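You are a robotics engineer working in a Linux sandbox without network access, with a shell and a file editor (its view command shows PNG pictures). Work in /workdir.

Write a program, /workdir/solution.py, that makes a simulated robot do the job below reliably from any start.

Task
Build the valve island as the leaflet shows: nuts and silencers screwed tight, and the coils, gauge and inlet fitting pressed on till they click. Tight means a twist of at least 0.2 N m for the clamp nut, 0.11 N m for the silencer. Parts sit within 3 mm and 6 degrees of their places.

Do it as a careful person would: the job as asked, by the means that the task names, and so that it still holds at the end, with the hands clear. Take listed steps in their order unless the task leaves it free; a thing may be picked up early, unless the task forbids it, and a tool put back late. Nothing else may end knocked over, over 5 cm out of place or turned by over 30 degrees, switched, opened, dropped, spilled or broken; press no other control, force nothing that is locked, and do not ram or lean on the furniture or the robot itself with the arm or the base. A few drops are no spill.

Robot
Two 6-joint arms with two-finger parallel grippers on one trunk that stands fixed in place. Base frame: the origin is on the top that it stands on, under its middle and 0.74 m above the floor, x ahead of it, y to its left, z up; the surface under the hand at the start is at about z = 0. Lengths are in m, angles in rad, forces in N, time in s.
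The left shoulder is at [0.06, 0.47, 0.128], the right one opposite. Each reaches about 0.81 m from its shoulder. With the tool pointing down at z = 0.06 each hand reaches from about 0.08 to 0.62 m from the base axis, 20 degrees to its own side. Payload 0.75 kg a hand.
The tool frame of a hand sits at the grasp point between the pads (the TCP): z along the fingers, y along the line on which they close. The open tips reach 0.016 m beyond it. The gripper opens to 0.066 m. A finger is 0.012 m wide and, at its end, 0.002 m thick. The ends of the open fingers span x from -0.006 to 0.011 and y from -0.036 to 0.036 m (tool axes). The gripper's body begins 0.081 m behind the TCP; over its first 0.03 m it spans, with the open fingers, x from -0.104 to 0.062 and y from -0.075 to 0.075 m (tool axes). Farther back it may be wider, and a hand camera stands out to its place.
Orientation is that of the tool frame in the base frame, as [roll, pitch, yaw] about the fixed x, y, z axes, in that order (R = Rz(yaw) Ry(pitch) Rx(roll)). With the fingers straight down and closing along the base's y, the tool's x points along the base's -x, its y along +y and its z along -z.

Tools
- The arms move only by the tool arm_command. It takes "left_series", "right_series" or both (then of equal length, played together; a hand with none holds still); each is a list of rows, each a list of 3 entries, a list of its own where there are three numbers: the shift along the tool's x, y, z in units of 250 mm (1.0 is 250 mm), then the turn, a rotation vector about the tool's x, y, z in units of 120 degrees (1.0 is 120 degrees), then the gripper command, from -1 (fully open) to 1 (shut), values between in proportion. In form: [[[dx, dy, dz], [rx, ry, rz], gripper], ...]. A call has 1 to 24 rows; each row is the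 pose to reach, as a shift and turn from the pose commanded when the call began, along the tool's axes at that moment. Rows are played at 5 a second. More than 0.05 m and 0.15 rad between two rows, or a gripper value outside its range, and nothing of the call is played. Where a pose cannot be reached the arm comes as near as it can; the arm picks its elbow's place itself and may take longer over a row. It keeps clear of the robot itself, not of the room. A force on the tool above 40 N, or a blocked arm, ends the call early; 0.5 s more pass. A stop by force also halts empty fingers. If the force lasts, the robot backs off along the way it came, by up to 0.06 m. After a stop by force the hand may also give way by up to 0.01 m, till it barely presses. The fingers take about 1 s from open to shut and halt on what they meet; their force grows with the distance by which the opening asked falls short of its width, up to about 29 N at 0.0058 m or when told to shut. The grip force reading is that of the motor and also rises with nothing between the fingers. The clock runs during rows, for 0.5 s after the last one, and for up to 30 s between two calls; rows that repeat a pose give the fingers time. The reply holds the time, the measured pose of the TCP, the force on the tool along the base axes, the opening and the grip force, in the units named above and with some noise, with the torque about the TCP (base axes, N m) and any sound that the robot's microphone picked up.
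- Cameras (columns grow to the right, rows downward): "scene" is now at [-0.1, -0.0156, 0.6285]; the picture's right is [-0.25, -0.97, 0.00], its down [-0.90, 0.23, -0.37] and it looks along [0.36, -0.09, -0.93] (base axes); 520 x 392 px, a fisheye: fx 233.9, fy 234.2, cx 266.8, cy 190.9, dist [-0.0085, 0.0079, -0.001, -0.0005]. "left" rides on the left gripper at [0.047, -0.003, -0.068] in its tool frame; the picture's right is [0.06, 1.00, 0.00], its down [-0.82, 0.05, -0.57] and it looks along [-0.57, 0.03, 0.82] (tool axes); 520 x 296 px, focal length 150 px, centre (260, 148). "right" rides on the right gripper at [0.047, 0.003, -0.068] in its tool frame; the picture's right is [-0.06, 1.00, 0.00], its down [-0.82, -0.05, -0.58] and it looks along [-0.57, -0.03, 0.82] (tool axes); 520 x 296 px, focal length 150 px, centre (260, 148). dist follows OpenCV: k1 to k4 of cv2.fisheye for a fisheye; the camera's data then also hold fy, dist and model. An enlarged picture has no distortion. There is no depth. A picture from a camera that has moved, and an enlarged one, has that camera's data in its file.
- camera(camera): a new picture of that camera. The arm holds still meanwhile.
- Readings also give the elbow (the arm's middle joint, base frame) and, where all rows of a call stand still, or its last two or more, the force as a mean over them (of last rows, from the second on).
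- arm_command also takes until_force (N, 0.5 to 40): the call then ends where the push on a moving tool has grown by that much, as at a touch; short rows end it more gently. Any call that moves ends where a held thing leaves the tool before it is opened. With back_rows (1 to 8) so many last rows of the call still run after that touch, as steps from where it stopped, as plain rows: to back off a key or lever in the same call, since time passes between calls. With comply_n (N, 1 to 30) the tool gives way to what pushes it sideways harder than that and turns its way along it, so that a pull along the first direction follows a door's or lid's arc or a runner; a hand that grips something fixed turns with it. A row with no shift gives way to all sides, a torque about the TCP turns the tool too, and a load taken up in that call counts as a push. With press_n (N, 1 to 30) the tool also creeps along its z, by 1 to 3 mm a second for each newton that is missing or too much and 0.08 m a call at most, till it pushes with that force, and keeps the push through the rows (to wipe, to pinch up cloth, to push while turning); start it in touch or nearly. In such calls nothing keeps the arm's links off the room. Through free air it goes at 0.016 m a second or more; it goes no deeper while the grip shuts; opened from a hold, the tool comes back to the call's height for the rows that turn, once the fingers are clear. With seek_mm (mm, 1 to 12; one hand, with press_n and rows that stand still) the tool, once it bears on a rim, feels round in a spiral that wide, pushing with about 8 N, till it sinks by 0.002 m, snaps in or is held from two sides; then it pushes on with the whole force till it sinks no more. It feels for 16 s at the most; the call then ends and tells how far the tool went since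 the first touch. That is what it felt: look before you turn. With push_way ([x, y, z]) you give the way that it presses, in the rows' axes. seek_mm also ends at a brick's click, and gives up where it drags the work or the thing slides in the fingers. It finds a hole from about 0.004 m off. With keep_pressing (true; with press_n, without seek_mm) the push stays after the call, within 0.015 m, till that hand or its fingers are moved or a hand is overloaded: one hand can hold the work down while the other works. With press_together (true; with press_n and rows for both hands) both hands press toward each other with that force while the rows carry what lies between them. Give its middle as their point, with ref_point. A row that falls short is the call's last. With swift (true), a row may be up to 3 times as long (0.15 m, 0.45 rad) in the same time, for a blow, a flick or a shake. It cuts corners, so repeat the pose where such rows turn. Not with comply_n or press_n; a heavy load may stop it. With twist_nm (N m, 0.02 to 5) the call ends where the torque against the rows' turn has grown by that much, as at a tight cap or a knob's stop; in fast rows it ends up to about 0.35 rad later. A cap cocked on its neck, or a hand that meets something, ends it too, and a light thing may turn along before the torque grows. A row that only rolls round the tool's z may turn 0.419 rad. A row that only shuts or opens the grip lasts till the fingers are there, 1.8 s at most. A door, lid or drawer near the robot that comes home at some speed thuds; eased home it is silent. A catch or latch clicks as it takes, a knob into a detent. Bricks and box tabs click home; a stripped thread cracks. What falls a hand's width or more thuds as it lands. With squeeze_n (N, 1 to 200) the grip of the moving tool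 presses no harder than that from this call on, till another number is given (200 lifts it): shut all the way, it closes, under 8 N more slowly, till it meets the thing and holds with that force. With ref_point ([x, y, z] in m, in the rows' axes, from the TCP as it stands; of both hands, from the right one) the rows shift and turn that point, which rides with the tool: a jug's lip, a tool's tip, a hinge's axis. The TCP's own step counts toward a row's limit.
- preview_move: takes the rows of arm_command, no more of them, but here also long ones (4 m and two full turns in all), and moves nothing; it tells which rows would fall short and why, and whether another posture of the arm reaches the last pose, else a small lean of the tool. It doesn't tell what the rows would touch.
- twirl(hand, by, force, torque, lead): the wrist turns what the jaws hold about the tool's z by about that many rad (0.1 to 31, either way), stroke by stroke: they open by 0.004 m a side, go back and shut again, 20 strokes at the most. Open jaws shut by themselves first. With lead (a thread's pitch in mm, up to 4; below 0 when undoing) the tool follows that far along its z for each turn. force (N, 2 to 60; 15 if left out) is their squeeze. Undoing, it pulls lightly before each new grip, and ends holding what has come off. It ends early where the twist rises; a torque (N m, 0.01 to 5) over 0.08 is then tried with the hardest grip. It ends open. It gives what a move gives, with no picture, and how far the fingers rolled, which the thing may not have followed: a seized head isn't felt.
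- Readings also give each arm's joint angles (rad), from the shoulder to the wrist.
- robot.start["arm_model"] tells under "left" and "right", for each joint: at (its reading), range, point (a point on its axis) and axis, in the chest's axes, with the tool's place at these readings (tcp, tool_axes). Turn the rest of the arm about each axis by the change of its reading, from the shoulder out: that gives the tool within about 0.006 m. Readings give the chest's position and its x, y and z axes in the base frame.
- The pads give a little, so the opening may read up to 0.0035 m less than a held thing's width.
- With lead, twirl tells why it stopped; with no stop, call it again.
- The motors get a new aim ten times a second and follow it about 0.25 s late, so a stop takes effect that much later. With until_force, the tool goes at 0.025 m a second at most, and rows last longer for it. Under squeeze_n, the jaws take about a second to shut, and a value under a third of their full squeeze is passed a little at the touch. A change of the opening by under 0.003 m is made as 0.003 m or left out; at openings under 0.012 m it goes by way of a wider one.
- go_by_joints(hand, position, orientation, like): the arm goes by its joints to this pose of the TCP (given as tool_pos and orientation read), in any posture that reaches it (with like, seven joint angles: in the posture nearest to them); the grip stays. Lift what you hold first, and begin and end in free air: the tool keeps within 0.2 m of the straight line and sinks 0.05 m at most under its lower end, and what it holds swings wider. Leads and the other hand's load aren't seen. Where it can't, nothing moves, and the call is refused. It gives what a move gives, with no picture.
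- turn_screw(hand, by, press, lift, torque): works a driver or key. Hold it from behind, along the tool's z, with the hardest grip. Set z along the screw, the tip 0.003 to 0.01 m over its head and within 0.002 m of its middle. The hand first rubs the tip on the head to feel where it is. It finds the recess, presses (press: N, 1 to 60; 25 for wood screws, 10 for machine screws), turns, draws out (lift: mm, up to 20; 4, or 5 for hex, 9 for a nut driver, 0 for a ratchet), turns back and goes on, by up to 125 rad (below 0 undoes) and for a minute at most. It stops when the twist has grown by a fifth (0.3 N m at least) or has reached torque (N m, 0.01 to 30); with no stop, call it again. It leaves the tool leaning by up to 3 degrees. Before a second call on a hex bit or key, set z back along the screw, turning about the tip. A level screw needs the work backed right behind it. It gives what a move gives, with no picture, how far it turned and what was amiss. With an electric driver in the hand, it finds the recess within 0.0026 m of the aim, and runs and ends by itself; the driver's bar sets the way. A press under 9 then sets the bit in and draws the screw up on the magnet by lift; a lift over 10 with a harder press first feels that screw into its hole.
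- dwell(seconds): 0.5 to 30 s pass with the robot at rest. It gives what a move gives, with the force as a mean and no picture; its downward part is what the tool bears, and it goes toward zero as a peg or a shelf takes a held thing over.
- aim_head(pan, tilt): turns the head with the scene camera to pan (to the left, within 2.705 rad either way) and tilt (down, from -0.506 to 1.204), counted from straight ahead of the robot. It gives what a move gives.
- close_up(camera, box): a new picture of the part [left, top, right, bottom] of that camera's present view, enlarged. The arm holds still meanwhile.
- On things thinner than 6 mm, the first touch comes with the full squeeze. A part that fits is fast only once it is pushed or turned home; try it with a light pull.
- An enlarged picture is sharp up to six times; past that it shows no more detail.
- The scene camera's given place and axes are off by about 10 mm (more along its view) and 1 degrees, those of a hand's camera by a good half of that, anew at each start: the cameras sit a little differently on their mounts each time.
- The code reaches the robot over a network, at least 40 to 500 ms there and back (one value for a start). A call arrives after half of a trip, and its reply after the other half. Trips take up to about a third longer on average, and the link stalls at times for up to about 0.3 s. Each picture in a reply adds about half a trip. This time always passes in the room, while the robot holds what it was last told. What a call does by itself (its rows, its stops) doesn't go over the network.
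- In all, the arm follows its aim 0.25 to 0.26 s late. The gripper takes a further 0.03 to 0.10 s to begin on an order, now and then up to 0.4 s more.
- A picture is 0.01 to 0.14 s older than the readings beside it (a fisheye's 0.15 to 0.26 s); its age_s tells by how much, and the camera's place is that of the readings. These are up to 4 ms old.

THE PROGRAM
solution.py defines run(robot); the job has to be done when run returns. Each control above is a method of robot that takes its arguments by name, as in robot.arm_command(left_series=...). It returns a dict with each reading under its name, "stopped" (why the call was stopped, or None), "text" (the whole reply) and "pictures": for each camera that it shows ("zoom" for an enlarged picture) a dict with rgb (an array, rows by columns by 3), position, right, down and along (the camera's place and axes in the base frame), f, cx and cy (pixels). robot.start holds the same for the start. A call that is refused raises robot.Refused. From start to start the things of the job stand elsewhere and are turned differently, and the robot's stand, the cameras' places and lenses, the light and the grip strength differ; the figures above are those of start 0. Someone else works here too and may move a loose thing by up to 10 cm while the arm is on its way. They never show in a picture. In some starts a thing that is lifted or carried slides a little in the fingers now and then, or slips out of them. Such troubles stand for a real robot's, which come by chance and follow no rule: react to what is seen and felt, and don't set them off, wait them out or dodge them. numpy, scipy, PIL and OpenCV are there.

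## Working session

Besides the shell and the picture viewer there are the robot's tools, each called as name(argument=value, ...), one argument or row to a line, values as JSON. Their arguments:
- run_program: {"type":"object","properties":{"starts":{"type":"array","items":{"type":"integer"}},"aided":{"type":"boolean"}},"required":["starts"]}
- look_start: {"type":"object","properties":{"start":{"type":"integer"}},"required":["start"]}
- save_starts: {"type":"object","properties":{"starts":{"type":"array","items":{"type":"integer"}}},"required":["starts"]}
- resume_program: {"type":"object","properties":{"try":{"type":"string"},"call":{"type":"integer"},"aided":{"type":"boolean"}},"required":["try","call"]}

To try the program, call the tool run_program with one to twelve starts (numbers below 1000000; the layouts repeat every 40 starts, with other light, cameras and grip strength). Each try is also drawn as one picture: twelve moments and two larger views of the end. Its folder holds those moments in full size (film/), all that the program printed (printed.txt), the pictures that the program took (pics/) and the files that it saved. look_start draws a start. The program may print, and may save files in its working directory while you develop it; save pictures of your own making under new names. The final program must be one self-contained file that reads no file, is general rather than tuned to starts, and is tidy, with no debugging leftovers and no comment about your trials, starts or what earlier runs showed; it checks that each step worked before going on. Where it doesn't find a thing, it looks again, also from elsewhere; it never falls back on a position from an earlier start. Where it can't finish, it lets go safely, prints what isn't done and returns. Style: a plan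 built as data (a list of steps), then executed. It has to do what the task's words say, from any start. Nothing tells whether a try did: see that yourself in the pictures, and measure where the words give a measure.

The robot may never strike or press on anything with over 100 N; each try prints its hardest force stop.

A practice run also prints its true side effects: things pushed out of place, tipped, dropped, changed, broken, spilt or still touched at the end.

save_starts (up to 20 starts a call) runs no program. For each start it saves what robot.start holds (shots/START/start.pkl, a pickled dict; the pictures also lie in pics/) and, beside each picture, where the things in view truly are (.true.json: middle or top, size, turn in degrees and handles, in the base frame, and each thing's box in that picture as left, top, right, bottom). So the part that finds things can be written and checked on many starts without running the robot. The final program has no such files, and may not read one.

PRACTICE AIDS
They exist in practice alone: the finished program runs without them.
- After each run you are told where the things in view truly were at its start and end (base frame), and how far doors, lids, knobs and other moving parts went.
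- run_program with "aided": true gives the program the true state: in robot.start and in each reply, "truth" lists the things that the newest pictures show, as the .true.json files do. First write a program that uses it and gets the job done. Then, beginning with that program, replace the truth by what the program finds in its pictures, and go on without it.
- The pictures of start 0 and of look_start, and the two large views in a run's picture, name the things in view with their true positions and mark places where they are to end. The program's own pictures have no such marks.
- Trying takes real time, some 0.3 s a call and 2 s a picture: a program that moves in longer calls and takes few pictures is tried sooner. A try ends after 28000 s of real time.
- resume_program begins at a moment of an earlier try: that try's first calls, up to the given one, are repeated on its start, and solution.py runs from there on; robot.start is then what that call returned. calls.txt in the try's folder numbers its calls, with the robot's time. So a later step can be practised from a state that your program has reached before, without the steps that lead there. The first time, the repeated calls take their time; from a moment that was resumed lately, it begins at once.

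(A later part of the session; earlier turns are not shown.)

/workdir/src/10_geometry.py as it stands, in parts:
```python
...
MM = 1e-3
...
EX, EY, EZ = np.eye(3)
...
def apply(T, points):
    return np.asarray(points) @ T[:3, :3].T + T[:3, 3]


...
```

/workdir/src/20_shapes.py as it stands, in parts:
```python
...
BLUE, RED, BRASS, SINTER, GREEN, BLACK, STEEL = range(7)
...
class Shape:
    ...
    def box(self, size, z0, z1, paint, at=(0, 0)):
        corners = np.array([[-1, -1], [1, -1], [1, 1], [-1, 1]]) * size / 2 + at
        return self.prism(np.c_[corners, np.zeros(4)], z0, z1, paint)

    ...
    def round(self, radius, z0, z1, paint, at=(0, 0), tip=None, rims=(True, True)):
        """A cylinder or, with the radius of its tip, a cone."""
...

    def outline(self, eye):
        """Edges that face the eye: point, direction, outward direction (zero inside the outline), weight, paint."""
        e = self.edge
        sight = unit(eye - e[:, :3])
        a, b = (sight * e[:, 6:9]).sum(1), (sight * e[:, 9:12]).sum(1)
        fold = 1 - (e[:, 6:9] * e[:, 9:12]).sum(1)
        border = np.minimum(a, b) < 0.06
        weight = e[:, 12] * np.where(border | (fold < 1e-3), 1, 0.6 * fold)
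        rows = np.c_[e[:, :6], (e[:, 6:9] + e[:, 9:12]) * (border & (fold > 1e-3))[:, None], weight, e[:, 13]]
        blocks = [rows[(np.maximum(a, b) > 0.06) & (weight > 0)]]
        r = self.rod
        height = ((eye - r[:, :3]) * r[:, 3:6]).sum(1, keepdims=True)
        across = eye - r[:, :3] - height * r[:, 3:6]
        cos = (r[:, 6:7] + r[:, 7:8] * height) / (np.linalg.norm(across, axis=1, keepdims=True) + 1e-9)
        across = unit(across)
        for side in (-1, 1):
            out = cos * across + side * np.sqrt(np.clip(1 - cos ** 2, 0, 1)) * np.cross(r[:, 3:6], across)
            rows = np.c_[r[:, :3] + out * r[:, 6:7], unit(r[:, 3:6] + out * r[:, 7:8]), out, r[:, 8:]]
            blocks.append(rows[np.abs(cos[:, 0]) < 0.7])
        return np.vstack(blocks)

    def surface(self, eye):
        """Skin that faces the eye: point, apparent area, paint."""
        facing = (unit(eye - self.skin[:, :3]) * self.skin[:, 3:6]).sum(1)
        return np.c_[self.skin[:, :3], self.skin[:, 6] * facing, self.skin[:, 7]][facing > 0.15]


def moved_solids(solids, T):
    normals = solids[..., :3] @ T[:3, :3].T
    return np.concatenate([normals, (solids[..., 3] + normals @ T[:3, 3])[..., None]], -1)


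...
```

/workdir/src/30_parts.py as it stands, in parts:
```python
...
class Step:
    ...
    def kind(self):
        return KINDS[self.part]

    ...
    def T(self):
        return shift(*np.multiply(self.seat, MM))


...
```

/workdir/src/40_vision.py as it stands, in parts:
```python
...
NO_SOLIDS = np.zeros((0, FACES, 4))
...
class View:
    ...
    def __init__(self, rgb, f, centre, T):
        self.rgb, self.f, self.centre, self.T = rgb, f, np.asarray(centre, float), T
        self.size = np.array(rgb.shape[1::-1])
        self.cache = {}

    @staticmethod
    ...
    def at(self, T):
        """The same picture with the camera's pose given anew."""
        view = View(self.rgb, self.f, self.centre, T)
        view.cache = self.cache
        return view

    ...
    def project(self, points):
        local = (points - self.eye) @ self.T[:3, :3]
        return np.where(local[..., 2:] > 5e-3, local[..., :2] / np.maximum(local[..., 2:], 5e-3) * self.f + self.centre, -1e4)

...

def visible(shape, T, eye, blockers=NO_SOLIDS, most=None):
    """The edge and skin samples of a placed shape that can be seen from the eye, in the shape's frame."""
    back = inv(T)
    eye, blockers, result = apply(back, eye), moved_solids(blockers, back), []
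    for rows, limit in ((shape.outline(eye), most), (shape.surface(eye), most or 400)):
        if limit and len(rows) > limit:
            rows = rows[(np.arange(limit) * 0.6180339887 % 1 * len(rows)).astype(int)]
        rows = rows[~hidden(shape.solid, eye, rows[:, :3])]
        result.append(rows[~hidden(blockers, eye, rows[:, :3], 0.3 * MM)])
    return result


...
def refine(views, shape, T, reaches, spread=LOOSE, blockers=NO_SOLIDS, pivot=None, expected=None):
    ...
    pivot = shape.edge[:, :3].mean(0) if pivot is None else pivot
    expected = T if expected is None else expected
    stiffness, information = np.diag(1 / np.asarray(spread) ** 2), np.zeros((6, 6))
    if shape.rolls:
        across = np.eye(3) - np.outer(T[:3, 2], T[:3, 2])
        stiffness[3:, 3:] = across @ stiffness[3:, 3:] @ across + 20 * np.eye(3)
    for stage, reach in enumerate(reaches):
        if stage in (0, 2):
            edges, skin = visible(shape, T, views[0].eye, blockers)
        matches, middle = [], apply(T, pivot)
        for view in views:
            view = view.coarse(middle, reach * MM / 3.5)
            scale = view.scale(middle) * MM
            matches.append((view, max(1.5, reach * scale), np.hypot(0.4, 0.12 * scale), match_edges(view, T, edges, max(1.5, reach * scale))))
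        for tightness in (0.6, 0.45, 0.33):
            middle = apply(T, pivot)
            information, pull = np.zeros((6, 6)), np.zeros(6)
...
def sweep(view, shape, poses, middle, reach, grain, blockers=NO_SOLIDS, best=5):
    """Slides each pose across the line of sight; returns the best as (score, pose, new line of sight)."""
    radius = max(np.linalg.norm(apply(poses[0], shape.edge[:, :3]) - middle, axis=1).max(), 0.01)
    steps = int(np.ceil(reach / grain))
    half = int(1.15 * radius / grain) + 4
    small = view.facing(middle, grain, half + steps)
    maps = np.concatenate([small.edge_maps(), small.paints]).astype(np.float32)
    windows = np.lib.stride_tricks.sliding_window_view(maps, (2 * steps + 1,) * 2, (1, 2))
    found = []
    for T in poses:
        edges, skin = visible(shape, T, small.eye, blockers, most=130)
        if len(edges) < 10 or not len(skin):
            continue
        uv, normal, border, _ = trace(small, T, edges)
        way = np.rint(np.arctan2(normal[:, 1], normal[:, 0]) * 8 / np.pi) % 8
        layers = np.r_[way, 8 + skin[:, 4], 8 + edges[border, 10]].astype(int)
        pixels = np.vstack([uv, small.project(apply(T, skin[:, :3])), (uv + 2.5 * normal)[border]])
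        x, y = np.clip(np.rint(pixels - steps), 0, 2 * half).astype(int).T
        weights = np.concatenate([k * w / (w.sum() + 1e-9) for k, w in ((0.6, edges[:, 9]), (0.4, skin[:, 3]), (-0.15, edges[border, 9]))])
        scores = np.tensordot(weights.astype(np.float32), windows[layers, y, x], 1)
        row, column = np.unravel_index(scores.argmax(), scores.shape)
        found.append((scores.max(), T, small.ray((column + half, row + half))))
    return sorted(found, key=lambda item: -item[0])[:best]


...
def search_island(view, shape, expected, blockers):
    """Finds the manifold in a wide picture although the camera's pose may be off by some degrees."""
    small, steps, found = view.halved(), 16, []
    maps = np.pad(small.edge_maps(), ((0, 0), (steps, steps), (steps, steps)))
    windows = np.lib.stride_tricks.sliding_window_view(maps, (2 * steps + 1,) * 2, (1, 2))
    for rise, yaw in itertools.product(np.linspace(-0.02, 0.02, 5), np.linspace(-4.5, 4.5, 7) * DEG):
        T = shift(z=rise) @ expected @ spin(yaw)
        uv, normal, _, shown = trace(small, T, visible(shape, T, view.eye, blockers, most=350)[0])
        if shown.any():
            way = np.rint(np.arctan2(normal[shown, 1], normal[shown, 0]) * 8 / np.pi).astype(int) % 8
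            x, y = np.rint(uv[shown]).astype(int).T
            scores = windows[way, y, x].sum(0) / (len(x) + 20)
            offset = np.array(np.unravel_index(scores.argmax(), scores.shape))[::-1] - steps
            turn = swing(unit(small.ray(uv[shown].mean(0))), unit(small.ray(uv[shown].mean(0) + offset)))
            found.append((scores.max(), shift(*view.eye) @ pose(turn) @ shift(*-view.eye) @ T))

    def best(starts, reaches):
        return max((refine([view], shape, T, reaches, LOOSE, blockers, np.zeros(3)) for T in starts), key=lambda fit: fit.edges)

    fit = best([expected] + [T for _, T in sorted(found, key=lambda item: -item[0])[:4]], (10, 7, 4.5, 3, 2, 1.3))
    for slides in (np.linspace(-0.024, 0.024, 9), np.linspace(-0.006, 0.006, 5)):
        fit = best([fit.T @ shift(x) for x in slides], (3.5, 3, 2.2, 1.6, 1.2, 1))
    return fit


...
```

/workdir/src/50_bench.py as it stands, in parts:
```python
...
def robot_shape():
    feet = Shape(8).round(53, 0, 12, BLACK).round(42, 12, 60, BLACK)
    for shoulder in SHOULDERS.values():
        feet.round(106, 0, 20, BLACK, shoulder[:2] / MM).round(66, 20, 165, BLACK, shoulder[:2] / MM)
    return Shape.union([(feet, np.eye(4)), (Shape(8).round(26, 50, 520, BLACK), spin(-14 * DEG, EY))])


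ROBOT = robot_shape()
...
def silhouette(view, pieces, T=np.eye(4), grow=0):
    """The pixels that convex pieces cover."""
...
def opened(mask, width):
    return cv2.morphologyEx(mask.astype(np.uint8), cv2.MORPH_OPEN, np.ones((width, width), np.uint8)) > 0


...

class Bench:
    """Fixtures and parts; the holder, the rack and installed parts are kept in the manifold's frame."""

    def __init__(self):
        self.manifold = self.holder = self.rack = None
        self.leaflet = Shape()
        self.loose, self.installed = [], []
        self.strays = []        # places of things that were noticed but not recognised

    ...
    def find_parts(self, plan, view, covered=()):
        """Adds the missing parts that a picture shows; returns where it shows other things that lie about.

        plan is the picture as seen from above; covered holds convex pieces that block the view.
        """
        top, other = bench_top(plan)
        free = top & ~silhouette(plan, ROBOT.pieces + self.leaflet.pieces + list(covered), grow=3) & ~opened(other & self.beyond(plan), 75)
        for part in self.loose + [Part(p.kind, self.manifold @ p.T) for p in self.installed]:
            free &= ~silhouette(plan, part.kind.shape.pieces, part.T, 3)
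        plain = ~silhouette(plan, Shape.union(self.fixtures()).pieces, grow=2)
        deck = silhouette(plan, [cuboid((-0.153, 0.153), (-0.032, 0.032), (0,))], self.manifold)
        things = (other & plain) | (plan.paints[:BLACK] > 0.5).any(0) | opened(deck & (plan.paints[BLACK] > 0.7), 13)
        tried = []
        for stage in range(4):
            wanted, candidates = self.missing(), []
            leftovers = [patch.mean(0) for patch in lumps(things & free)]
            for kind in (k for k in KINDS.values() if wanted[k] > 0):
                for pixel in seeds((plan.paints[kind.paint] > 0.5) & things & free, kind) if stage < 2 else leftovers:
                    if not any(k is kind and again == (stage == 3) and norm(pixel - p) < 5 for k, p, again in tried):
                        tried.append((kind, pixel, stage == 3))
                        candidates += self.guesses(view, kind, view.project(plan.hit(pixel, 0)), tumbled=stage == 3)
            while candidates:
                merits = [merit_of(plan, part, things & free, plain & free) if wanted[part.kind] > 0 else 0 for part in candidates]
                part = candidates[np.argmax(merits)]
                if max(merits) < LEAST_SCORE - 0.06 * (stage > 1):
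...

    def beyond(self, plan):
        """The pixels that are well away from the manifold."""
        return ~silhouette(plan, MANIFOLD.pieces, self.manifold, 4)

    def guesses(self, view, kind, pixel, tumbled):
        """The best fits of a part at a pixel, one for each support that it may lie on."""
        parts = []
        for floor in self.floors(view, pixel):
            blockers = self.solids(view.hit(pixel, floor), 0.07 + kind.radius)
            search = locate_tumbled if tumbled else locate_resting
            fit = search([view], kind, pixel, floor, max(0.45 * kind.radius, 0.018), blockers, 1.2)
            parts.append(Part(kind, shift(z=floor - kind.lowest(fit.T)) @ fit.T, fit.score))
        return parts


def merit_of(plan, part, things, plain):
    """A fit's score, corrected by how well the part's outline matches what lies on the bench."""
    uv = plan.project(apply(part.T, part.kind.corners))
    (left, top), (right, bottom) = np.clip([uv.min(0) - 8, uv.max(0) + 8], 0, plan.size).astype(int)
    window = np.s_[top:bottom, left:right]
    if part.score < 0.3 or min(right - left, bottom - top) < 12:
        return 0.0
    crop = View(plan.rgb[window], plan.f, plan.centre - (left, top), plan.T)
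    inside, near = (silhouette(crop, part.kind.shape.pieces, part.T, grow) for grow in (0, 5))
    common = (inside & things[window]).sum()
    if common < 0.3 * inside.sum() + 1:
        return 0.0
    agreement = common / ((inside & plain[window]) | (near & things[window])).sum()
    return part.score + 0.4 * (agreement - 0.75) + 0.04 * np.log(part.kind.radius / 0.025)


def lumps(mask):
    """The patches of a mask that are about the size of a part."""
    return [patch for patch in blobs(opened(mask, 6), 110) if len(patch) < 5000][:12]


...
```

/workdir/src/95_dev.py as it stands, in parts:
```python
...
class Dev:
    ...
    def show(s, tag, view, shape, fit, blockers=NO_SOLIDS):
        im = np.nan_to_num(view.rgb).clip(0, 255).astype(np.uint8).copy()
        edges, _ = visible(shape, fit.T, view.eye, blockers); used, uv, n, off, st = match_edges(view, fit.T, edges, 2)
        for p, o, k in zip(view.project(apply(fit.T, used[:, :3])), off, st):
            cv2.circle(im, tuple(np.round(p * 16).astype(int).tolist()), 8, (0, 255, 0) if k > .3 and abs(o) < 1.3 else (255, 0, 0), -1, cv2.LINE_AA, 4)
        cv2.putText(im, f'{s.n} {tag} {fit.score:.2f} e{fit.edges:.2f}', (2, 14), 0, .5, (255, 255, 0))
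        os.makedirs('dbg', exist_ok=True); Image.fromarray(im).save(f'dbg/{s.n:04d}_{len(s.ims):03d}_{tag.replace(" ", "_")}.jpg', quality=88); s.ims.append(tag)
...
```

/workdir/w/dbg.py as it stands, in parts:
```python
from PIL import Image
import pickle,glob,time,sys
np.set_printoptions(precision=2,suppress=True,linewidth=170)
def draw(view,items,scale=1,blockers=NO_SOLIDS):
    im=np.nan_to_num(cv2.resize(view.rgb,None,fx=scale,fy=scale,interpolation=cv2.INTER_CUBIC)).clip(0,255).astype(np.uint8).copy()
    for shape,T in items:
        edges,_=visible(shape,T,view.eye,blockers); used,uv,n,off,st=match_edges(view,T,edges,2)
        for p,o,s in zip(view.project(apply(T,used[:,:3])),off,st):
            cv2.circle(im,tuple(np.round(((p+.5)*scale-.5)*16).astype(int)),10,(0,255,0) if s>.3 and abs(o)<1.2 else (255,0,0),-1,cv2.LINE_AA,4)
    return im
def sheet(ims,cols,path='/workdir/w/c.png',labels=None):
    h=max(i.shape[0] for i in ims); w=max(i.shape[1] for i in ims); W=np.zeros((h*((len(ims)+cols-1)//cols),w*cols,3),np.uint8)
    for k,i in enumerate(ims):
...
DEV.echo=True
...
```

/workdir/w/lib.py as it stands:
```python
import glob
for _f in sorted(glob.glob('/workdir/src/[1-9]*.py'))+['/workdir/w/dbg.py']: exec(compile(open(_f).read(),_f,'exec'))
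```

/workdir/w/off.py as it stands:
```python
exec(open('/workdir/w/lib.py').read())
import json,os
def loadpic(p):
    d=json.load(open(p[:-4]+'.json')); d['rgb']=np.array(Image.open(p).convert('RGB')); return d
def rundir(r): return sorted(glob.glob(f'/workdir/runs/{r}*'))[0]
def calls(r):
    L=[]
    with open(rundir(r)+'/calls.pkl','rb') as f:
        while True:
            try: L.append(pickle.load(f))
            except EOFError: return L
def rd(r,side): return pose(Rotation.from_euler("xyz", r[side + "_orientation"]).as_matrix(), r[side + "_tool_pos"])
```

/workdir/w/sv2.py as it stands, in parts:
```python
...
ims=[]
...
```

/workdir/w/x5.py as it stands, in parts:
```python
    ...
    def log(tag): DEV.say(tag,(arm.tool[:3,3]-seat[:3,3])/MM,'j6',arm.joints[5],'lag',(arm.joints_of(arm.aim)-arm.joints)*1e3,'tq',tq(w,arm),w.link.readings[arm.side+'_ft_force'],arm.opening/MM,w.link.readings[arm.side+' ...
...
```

View /workdir/w/c.png

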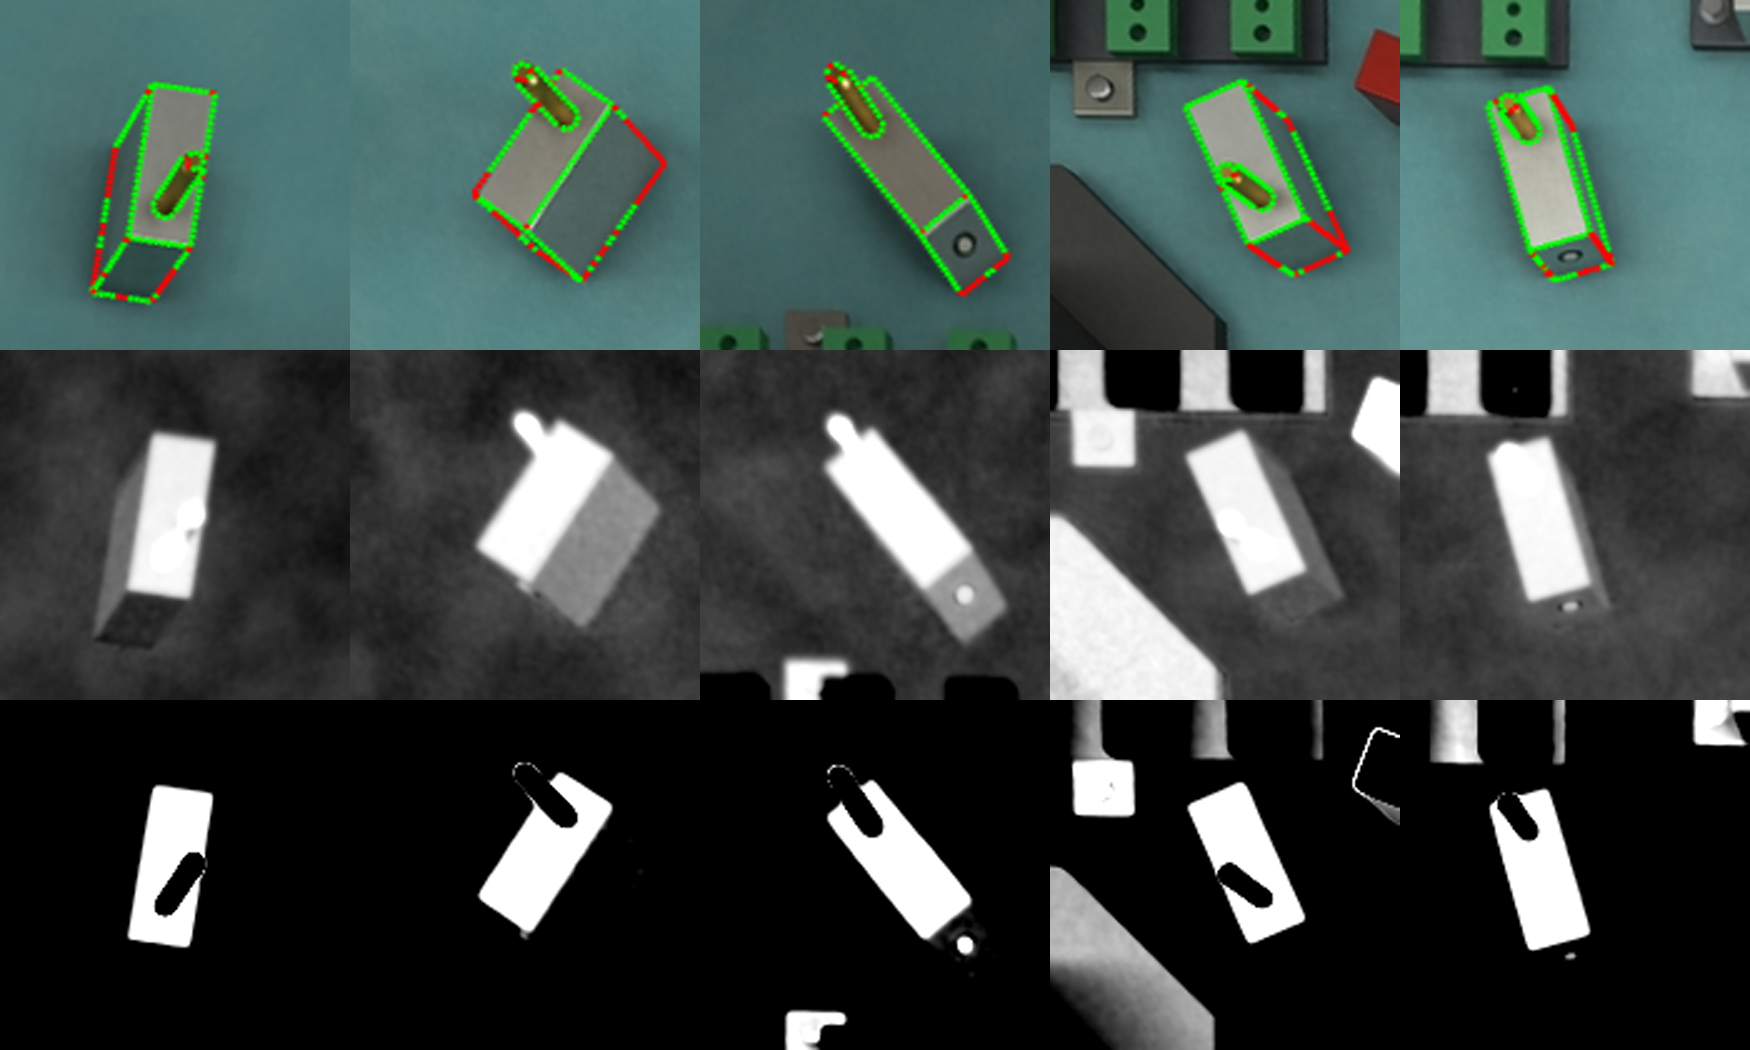

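```bash
cd /workdir; cat > w/ed.py <<'E'
def sub(path,a,b,cnt=1):
    path='/workdir/src/'+path; s=open(path).read(); assert a in s,(path,a); open(path,'w').write(s.replace(a,b) if cnt==0 else s.replace(a,b,cnt))
def between(path,a,b,new):
    path='/workdir/src/'+path; s=open(path).read(); i=s.index(a); j=s.index(b,i+1) if b else len(s); open(path,'w').write(s[:i]+new+s[j:])
E
python3 - <<'E'
exec(open('/workdir/w/ed.py').read())
p='20_shapes.py'
sub(p,'''    def outline(self, eye):
        """Edges that face the eye: point, direction, outward direction (zero inside the outline), weight, paint."""''','''    def outline(self, eye, up):
        """Edges that face the eye: point, direction, outward direction (zero inside the outline), weight, paint."""''')
sub(p,'''        rows = np.c_[e[:, :6], (e[:, 6:9]''','''        weight *= np.where(mirrors_bench(e[:, 13], np.maximum(e[:, 6:9] @ up, e[:, 9:12] @ up)), 0.4, 1)
        rows = np.c_[e[:, :6], (e[:, 6:9]''')
sub(p,'''    def surface(self, eye):''','''    def surface(self, eye, up):''')
sub(p,'''        return np.c_[self.skin[:, :3], self.skin[:, 6] * facing, self.skin[:, 7]][facing > 0.15]
''','''        area = self.skin[:, 6] * facing * np.where(mirrors_bench(self.skin[:, 7], self.skin[:, 3:6] @ up), 0.1, 1)
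        return np.c_[self.skin[:, :3], area, self.skin[:, 7]][facing > 0.15]


def mirrors_bench(paint, rise):
    """Bare metal that does not face upward takes on the colour of the bench."""
    return (paint == STEEL) & (rise < 0.45)
''')
p='40_vision.py'
sub(p,'''        self.size = np.array(rgb.shape[1::-1])
''','''        self.size = np.array(rgb.shape[1::-1])
        self.up = EZ
''')
sub(p,"        view.cache = self.cache\n","        view.cache, view.up = self.cache, T[:3, :3] @ self.T[:3, :3].T @ self.up\n")
sub(p,"def visible(shape, T, eye, blockers=NO_SOLIDS, most=None):\n    \"\"\"The edge and skin samples of a placed shape that can be seen from the eye, in the shape's frame.\"\"\"","def visible(shape, T, view, blockers=NO_SOLIDS, most=None):\n    \"\"\"The edge and skin samples of a placed shape that a view's camera can see, in the shape's frame.\"\"\"")
sub(p,"    eye, blockers, result = apply(back, eye), moved_solids(blockers, back), []\n    for rows, limit in ((shape.outline(eye), most), (shape.surface(eye), most or 400)):","    eye, up, blockers, result = apply(back, view.eye), back[:3, :3] @ view.up, moved_solids(blockers, back), []\n    for rows, limit in ((shape.outline(eye, up), most), (shape.surface(eye, up), most or 400)):")
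sub(p,"visible(shape, T, views[0].eye, blockers)","visible(shape, T, views[0], blockers)")
sub(p,"visible(shape, T, small.eye, blockers, most=130)","visible(shape, T, view, blockers, most=130)")
sub(p,"visible(shape, T, view.eye, blockers, most=350)","visible(shape, T, view, blockers, most=350)")
sub('95_dev.py',"visible(shape, fit.T, view.eye, blockers)","visible(shape, fit.T, view, blockers)")
p='50_bench.py'
between(p,"    agreement = common /","def lumps",'''    skin = visible(part.kind.shape, part.T, plan)[1]
    x, y = np.clip(np.rint(plan.project(apply(part.T, skin[:, :3]))), 0, plan.size - 1).astype(int).T
    agreement = np.average(things[y, x] | ~plain[y, x], weights=skin[:, 3]) * common / (near & things[window]).sum()
    return part.score + 0.4 * (agreement - 0.75) + 0.04 * np.log(part.kind.radius / 0.025)


''')
sub(p,'''        free = top & ~silhouette(plan, ROBOT.pieces + self.leaflet.pieces + list(covered), grow=3) & ~opened(other & self.beyond(plan), 75)
''','''        furniture = ROBOT.pieces + self.leaflet.pieces + list(covered)
        free, clear = (top & ~silhouette(plan, furniture, grow=grow) for grow in (3, 16))
''')
sub(p,"for patch in lumps(things & free)]\n            for kind","for patch in lumps(things & free & clear)]\n            for kind")
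sub(p,"for patch in lumps(things & free)]","for patch in lumps(things & free & clear)]")
between(p,"    def beyond(","    def guesses(","")
sub(p,'''round(66, 20, 165, BLACK, shoulder[:2] / MM)
''','''round(66, 20, 165, BLACK, shoulder[:2] / MM)
        feet.box((110, 110), 0, 70, BLACK, shoulder[:2] / MM - (130, 0))
''')
sub(p,'''class Bench:''','''class Bench:''')
E
sed -i 's/visible(shape,T,view.eye,blockers)/visible(shape,T,view,blockers)/' w/dbg.py
export OMP_NUM_THREADS=1 OPENBLAS_NUM_THREADS=1; time python3 w/sv2.py 006_start15 006_start29 006_start7 006_start34 012
```

```text
006_start15 19 t 9.1 [('gauge', 0.78, 1), ('silencer', 0.72, 89), ('silencer', 0.71, 89), ('clamp nut', 0.64, 0), ('coil', 0.64, 0), ('inlet fitting', 0.66, 89), ('clamp nut', 0.59, 0)] missing [] strays []
006_start29 19 t 9.4 [('silencer', 0.72, 89), ('inlet fitting', 0.7, 89), ('silencer', 0.65, 90), ('gauge', 0.44, 179)] missing [] strays [[0.074, -0.723, 0.0]]
006_start7 19 t 6.9 [('silencer', 0.69, 89), ('gauge', 0.7, 86), ('inlet fitting', 0.63, 91), ('silencer', 0.62, 89)] missing [] strays []
006_start34 19 t 8.5 [('silencer', 0.67, 89), ('gauge', 0.67, 179), ('silencer', 0.62, 89), ('inlet fitting', 0.55, 89)] missing [] strays [[0.086, 0.747, 0.0]]
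012 19 t 7.3 [('gauge', 0.78, 1), ('inlet fitting', 0.73, 90), ('coil', 0.66, 0), ('silencer', 0.63, 89), ('silencer', 0.52, 90)] missing [] strays [[-0.079, -0.389, 0.0], [0.019, -0.347, 0.0], [0.088, -0.347, 0.0]]
real	0m55.041s
user	0m55.897s
sys	0m1.480s
```

View /workdir/w/c.png

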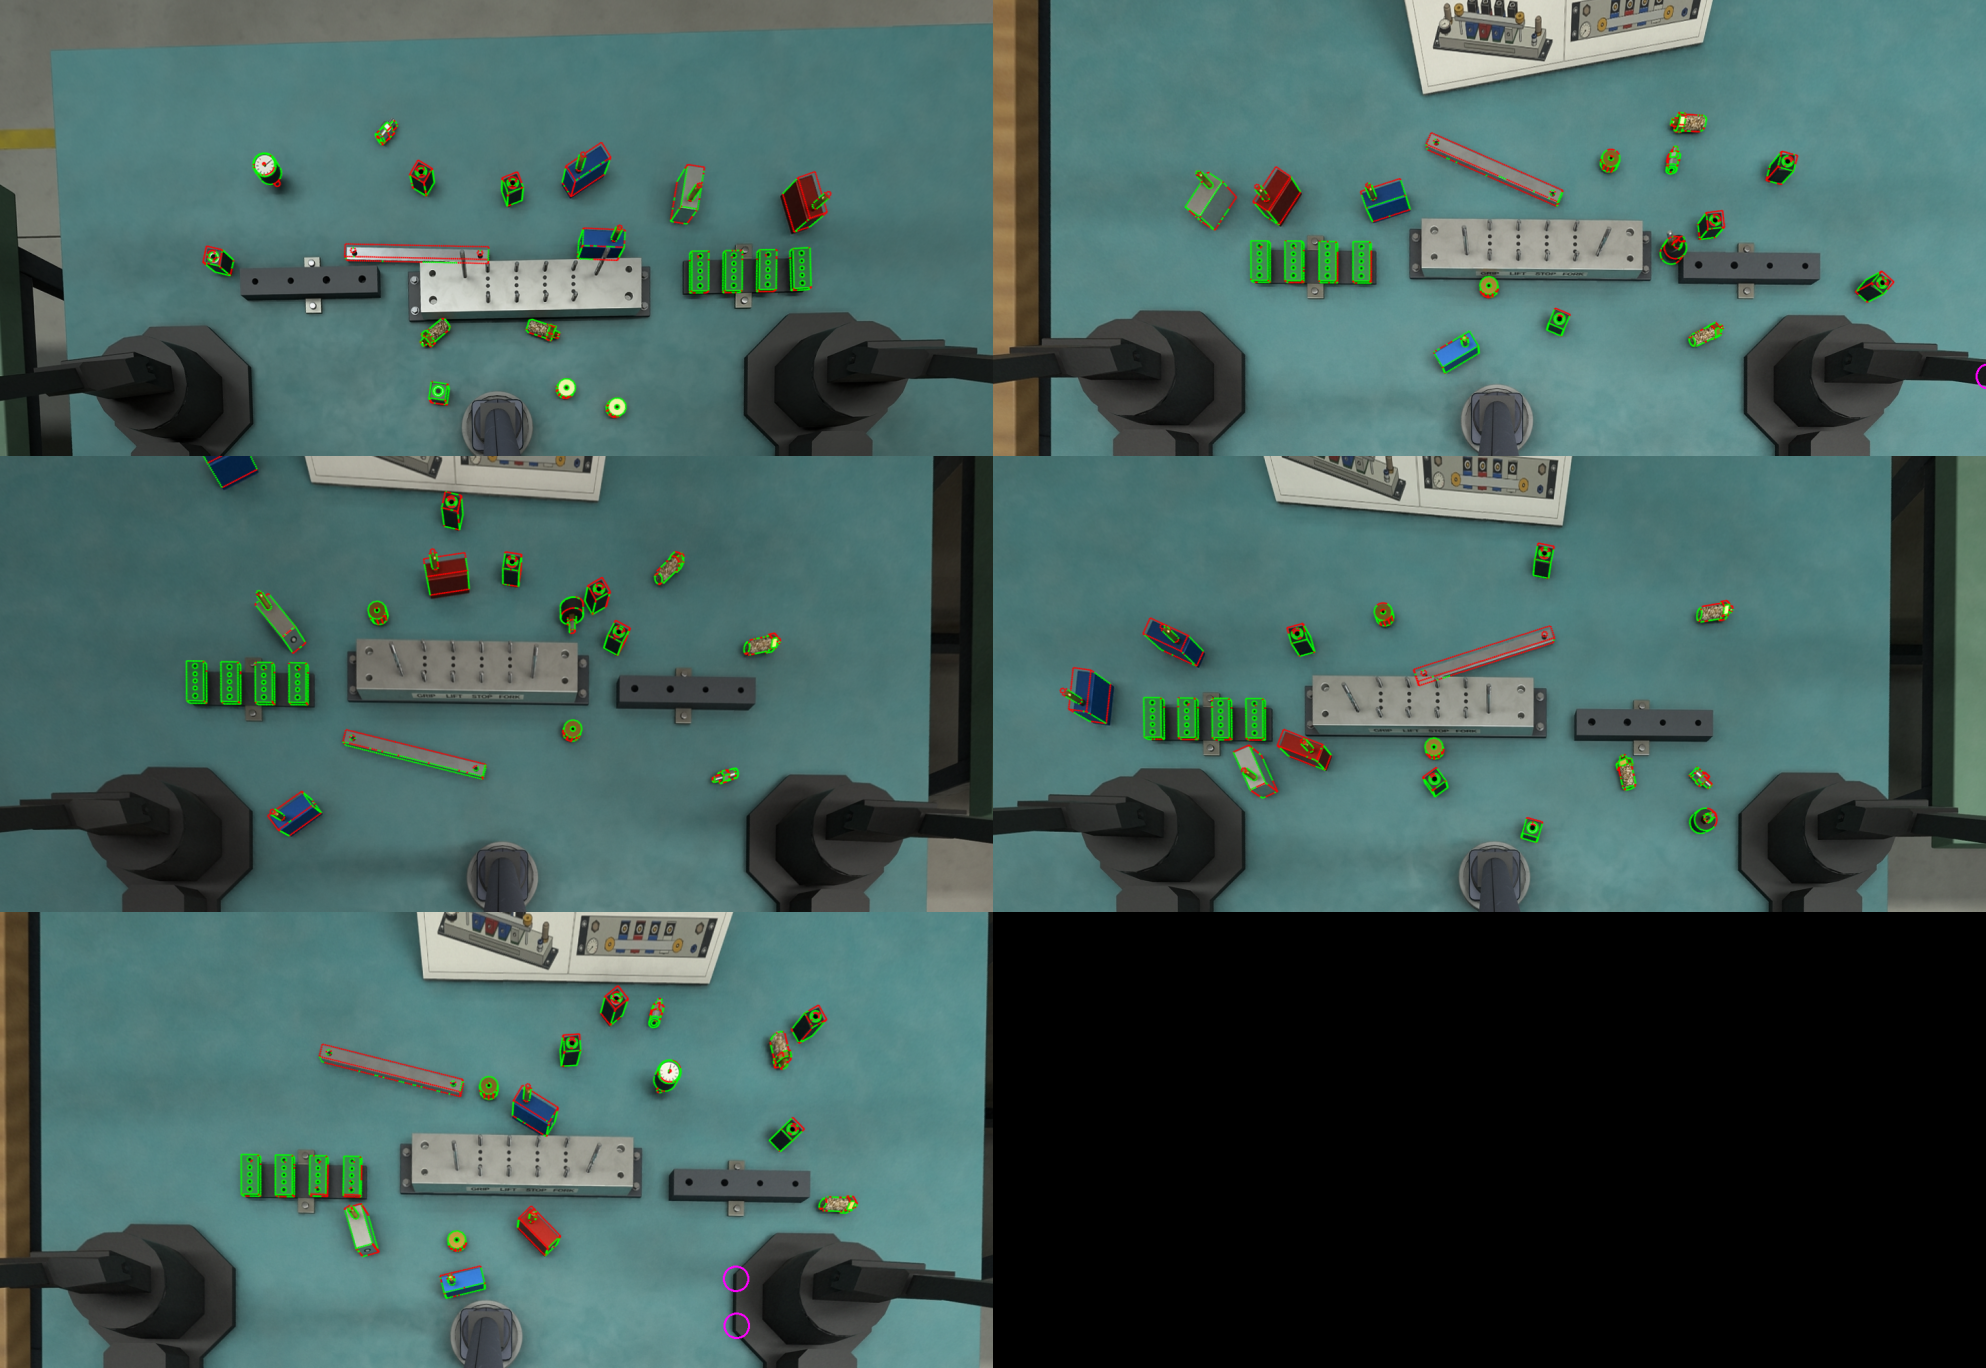

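```bash
cd /workdir; python3 - <<'E'
exec(open('/workdir/w/off.py').read())
C=calls('014')
for n in range(181,196):
    c,a,r=C[n-63]
    if c=='arm_command':
        s=a.get('left_series'); print(n,{k:v for k,v in a.items() if 'series' not in k and k!='push_way'},len(s),np.array(s[-1][0])*250,r['left_tool_pos'],r['left_ft_force'],r.get('left_mean force'),r['left_opening'],r['clock'])
print(C[118-63][2]['stopped'])
E
```

```text
181 {} 4 [-0.71  1.55  8.98] [0.2397, 0.0971, 0.0587] [-0.1, -1.1, 2.5] None 0.0303 339.3
183 {} 4 [-0.32 -1.27  4.88] [0.2397, 0.0975, 0.0538] [0.0, -0.1, 1.9] None 0.0303 340.9
185 {'press_n': 5} 10 [0. 0. 0.] [0.2399, 0.0971, 0.0513] [-0.1, -0.6, 4.6] [0.17, -0.08, 7.32] 0.0303 343.8
187 {'press_n': 12} 10 [0. 0. 0.] [0.24, 0.0968, 0.0511] [-1.1, 1.5, 13.9] [-0.75, 1.73, 13.04] 0.0303 346.7
189 {'press_n': 20} 10 [0. 0. 0.] [0.2398, 0.097, 0.0504] [-3.1, 4.5, 21.4] [-2.59, 5.11, 20.37] 0.0303 349.6
191 {'press_n': 28} 10 [0. 0. 0.] [0.2399, 0.0971, 0.0503] [-4.5, 9.1, 30.9] [-4.08, 9.13, 29.55] 0.0303 352.5
193 {} 1 [0. 0. 0.] [0.2378, 0.0956, 0.0481] [-3.4, 6.0, 24.5] [-4.04, 5.71, 24.23] 0.0382 353.9
194 {} 7 [ -0.18   0.44 -54.18] [0.2369, 0.0987, 0.0754] [0.6, -0.9, -5.0] None 0.0384 355.9
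stopped in row 8 (right hand): the force on the tool passed its limit at 40 N (the readings are from after the stop); the commanded pose is now the measured one
```

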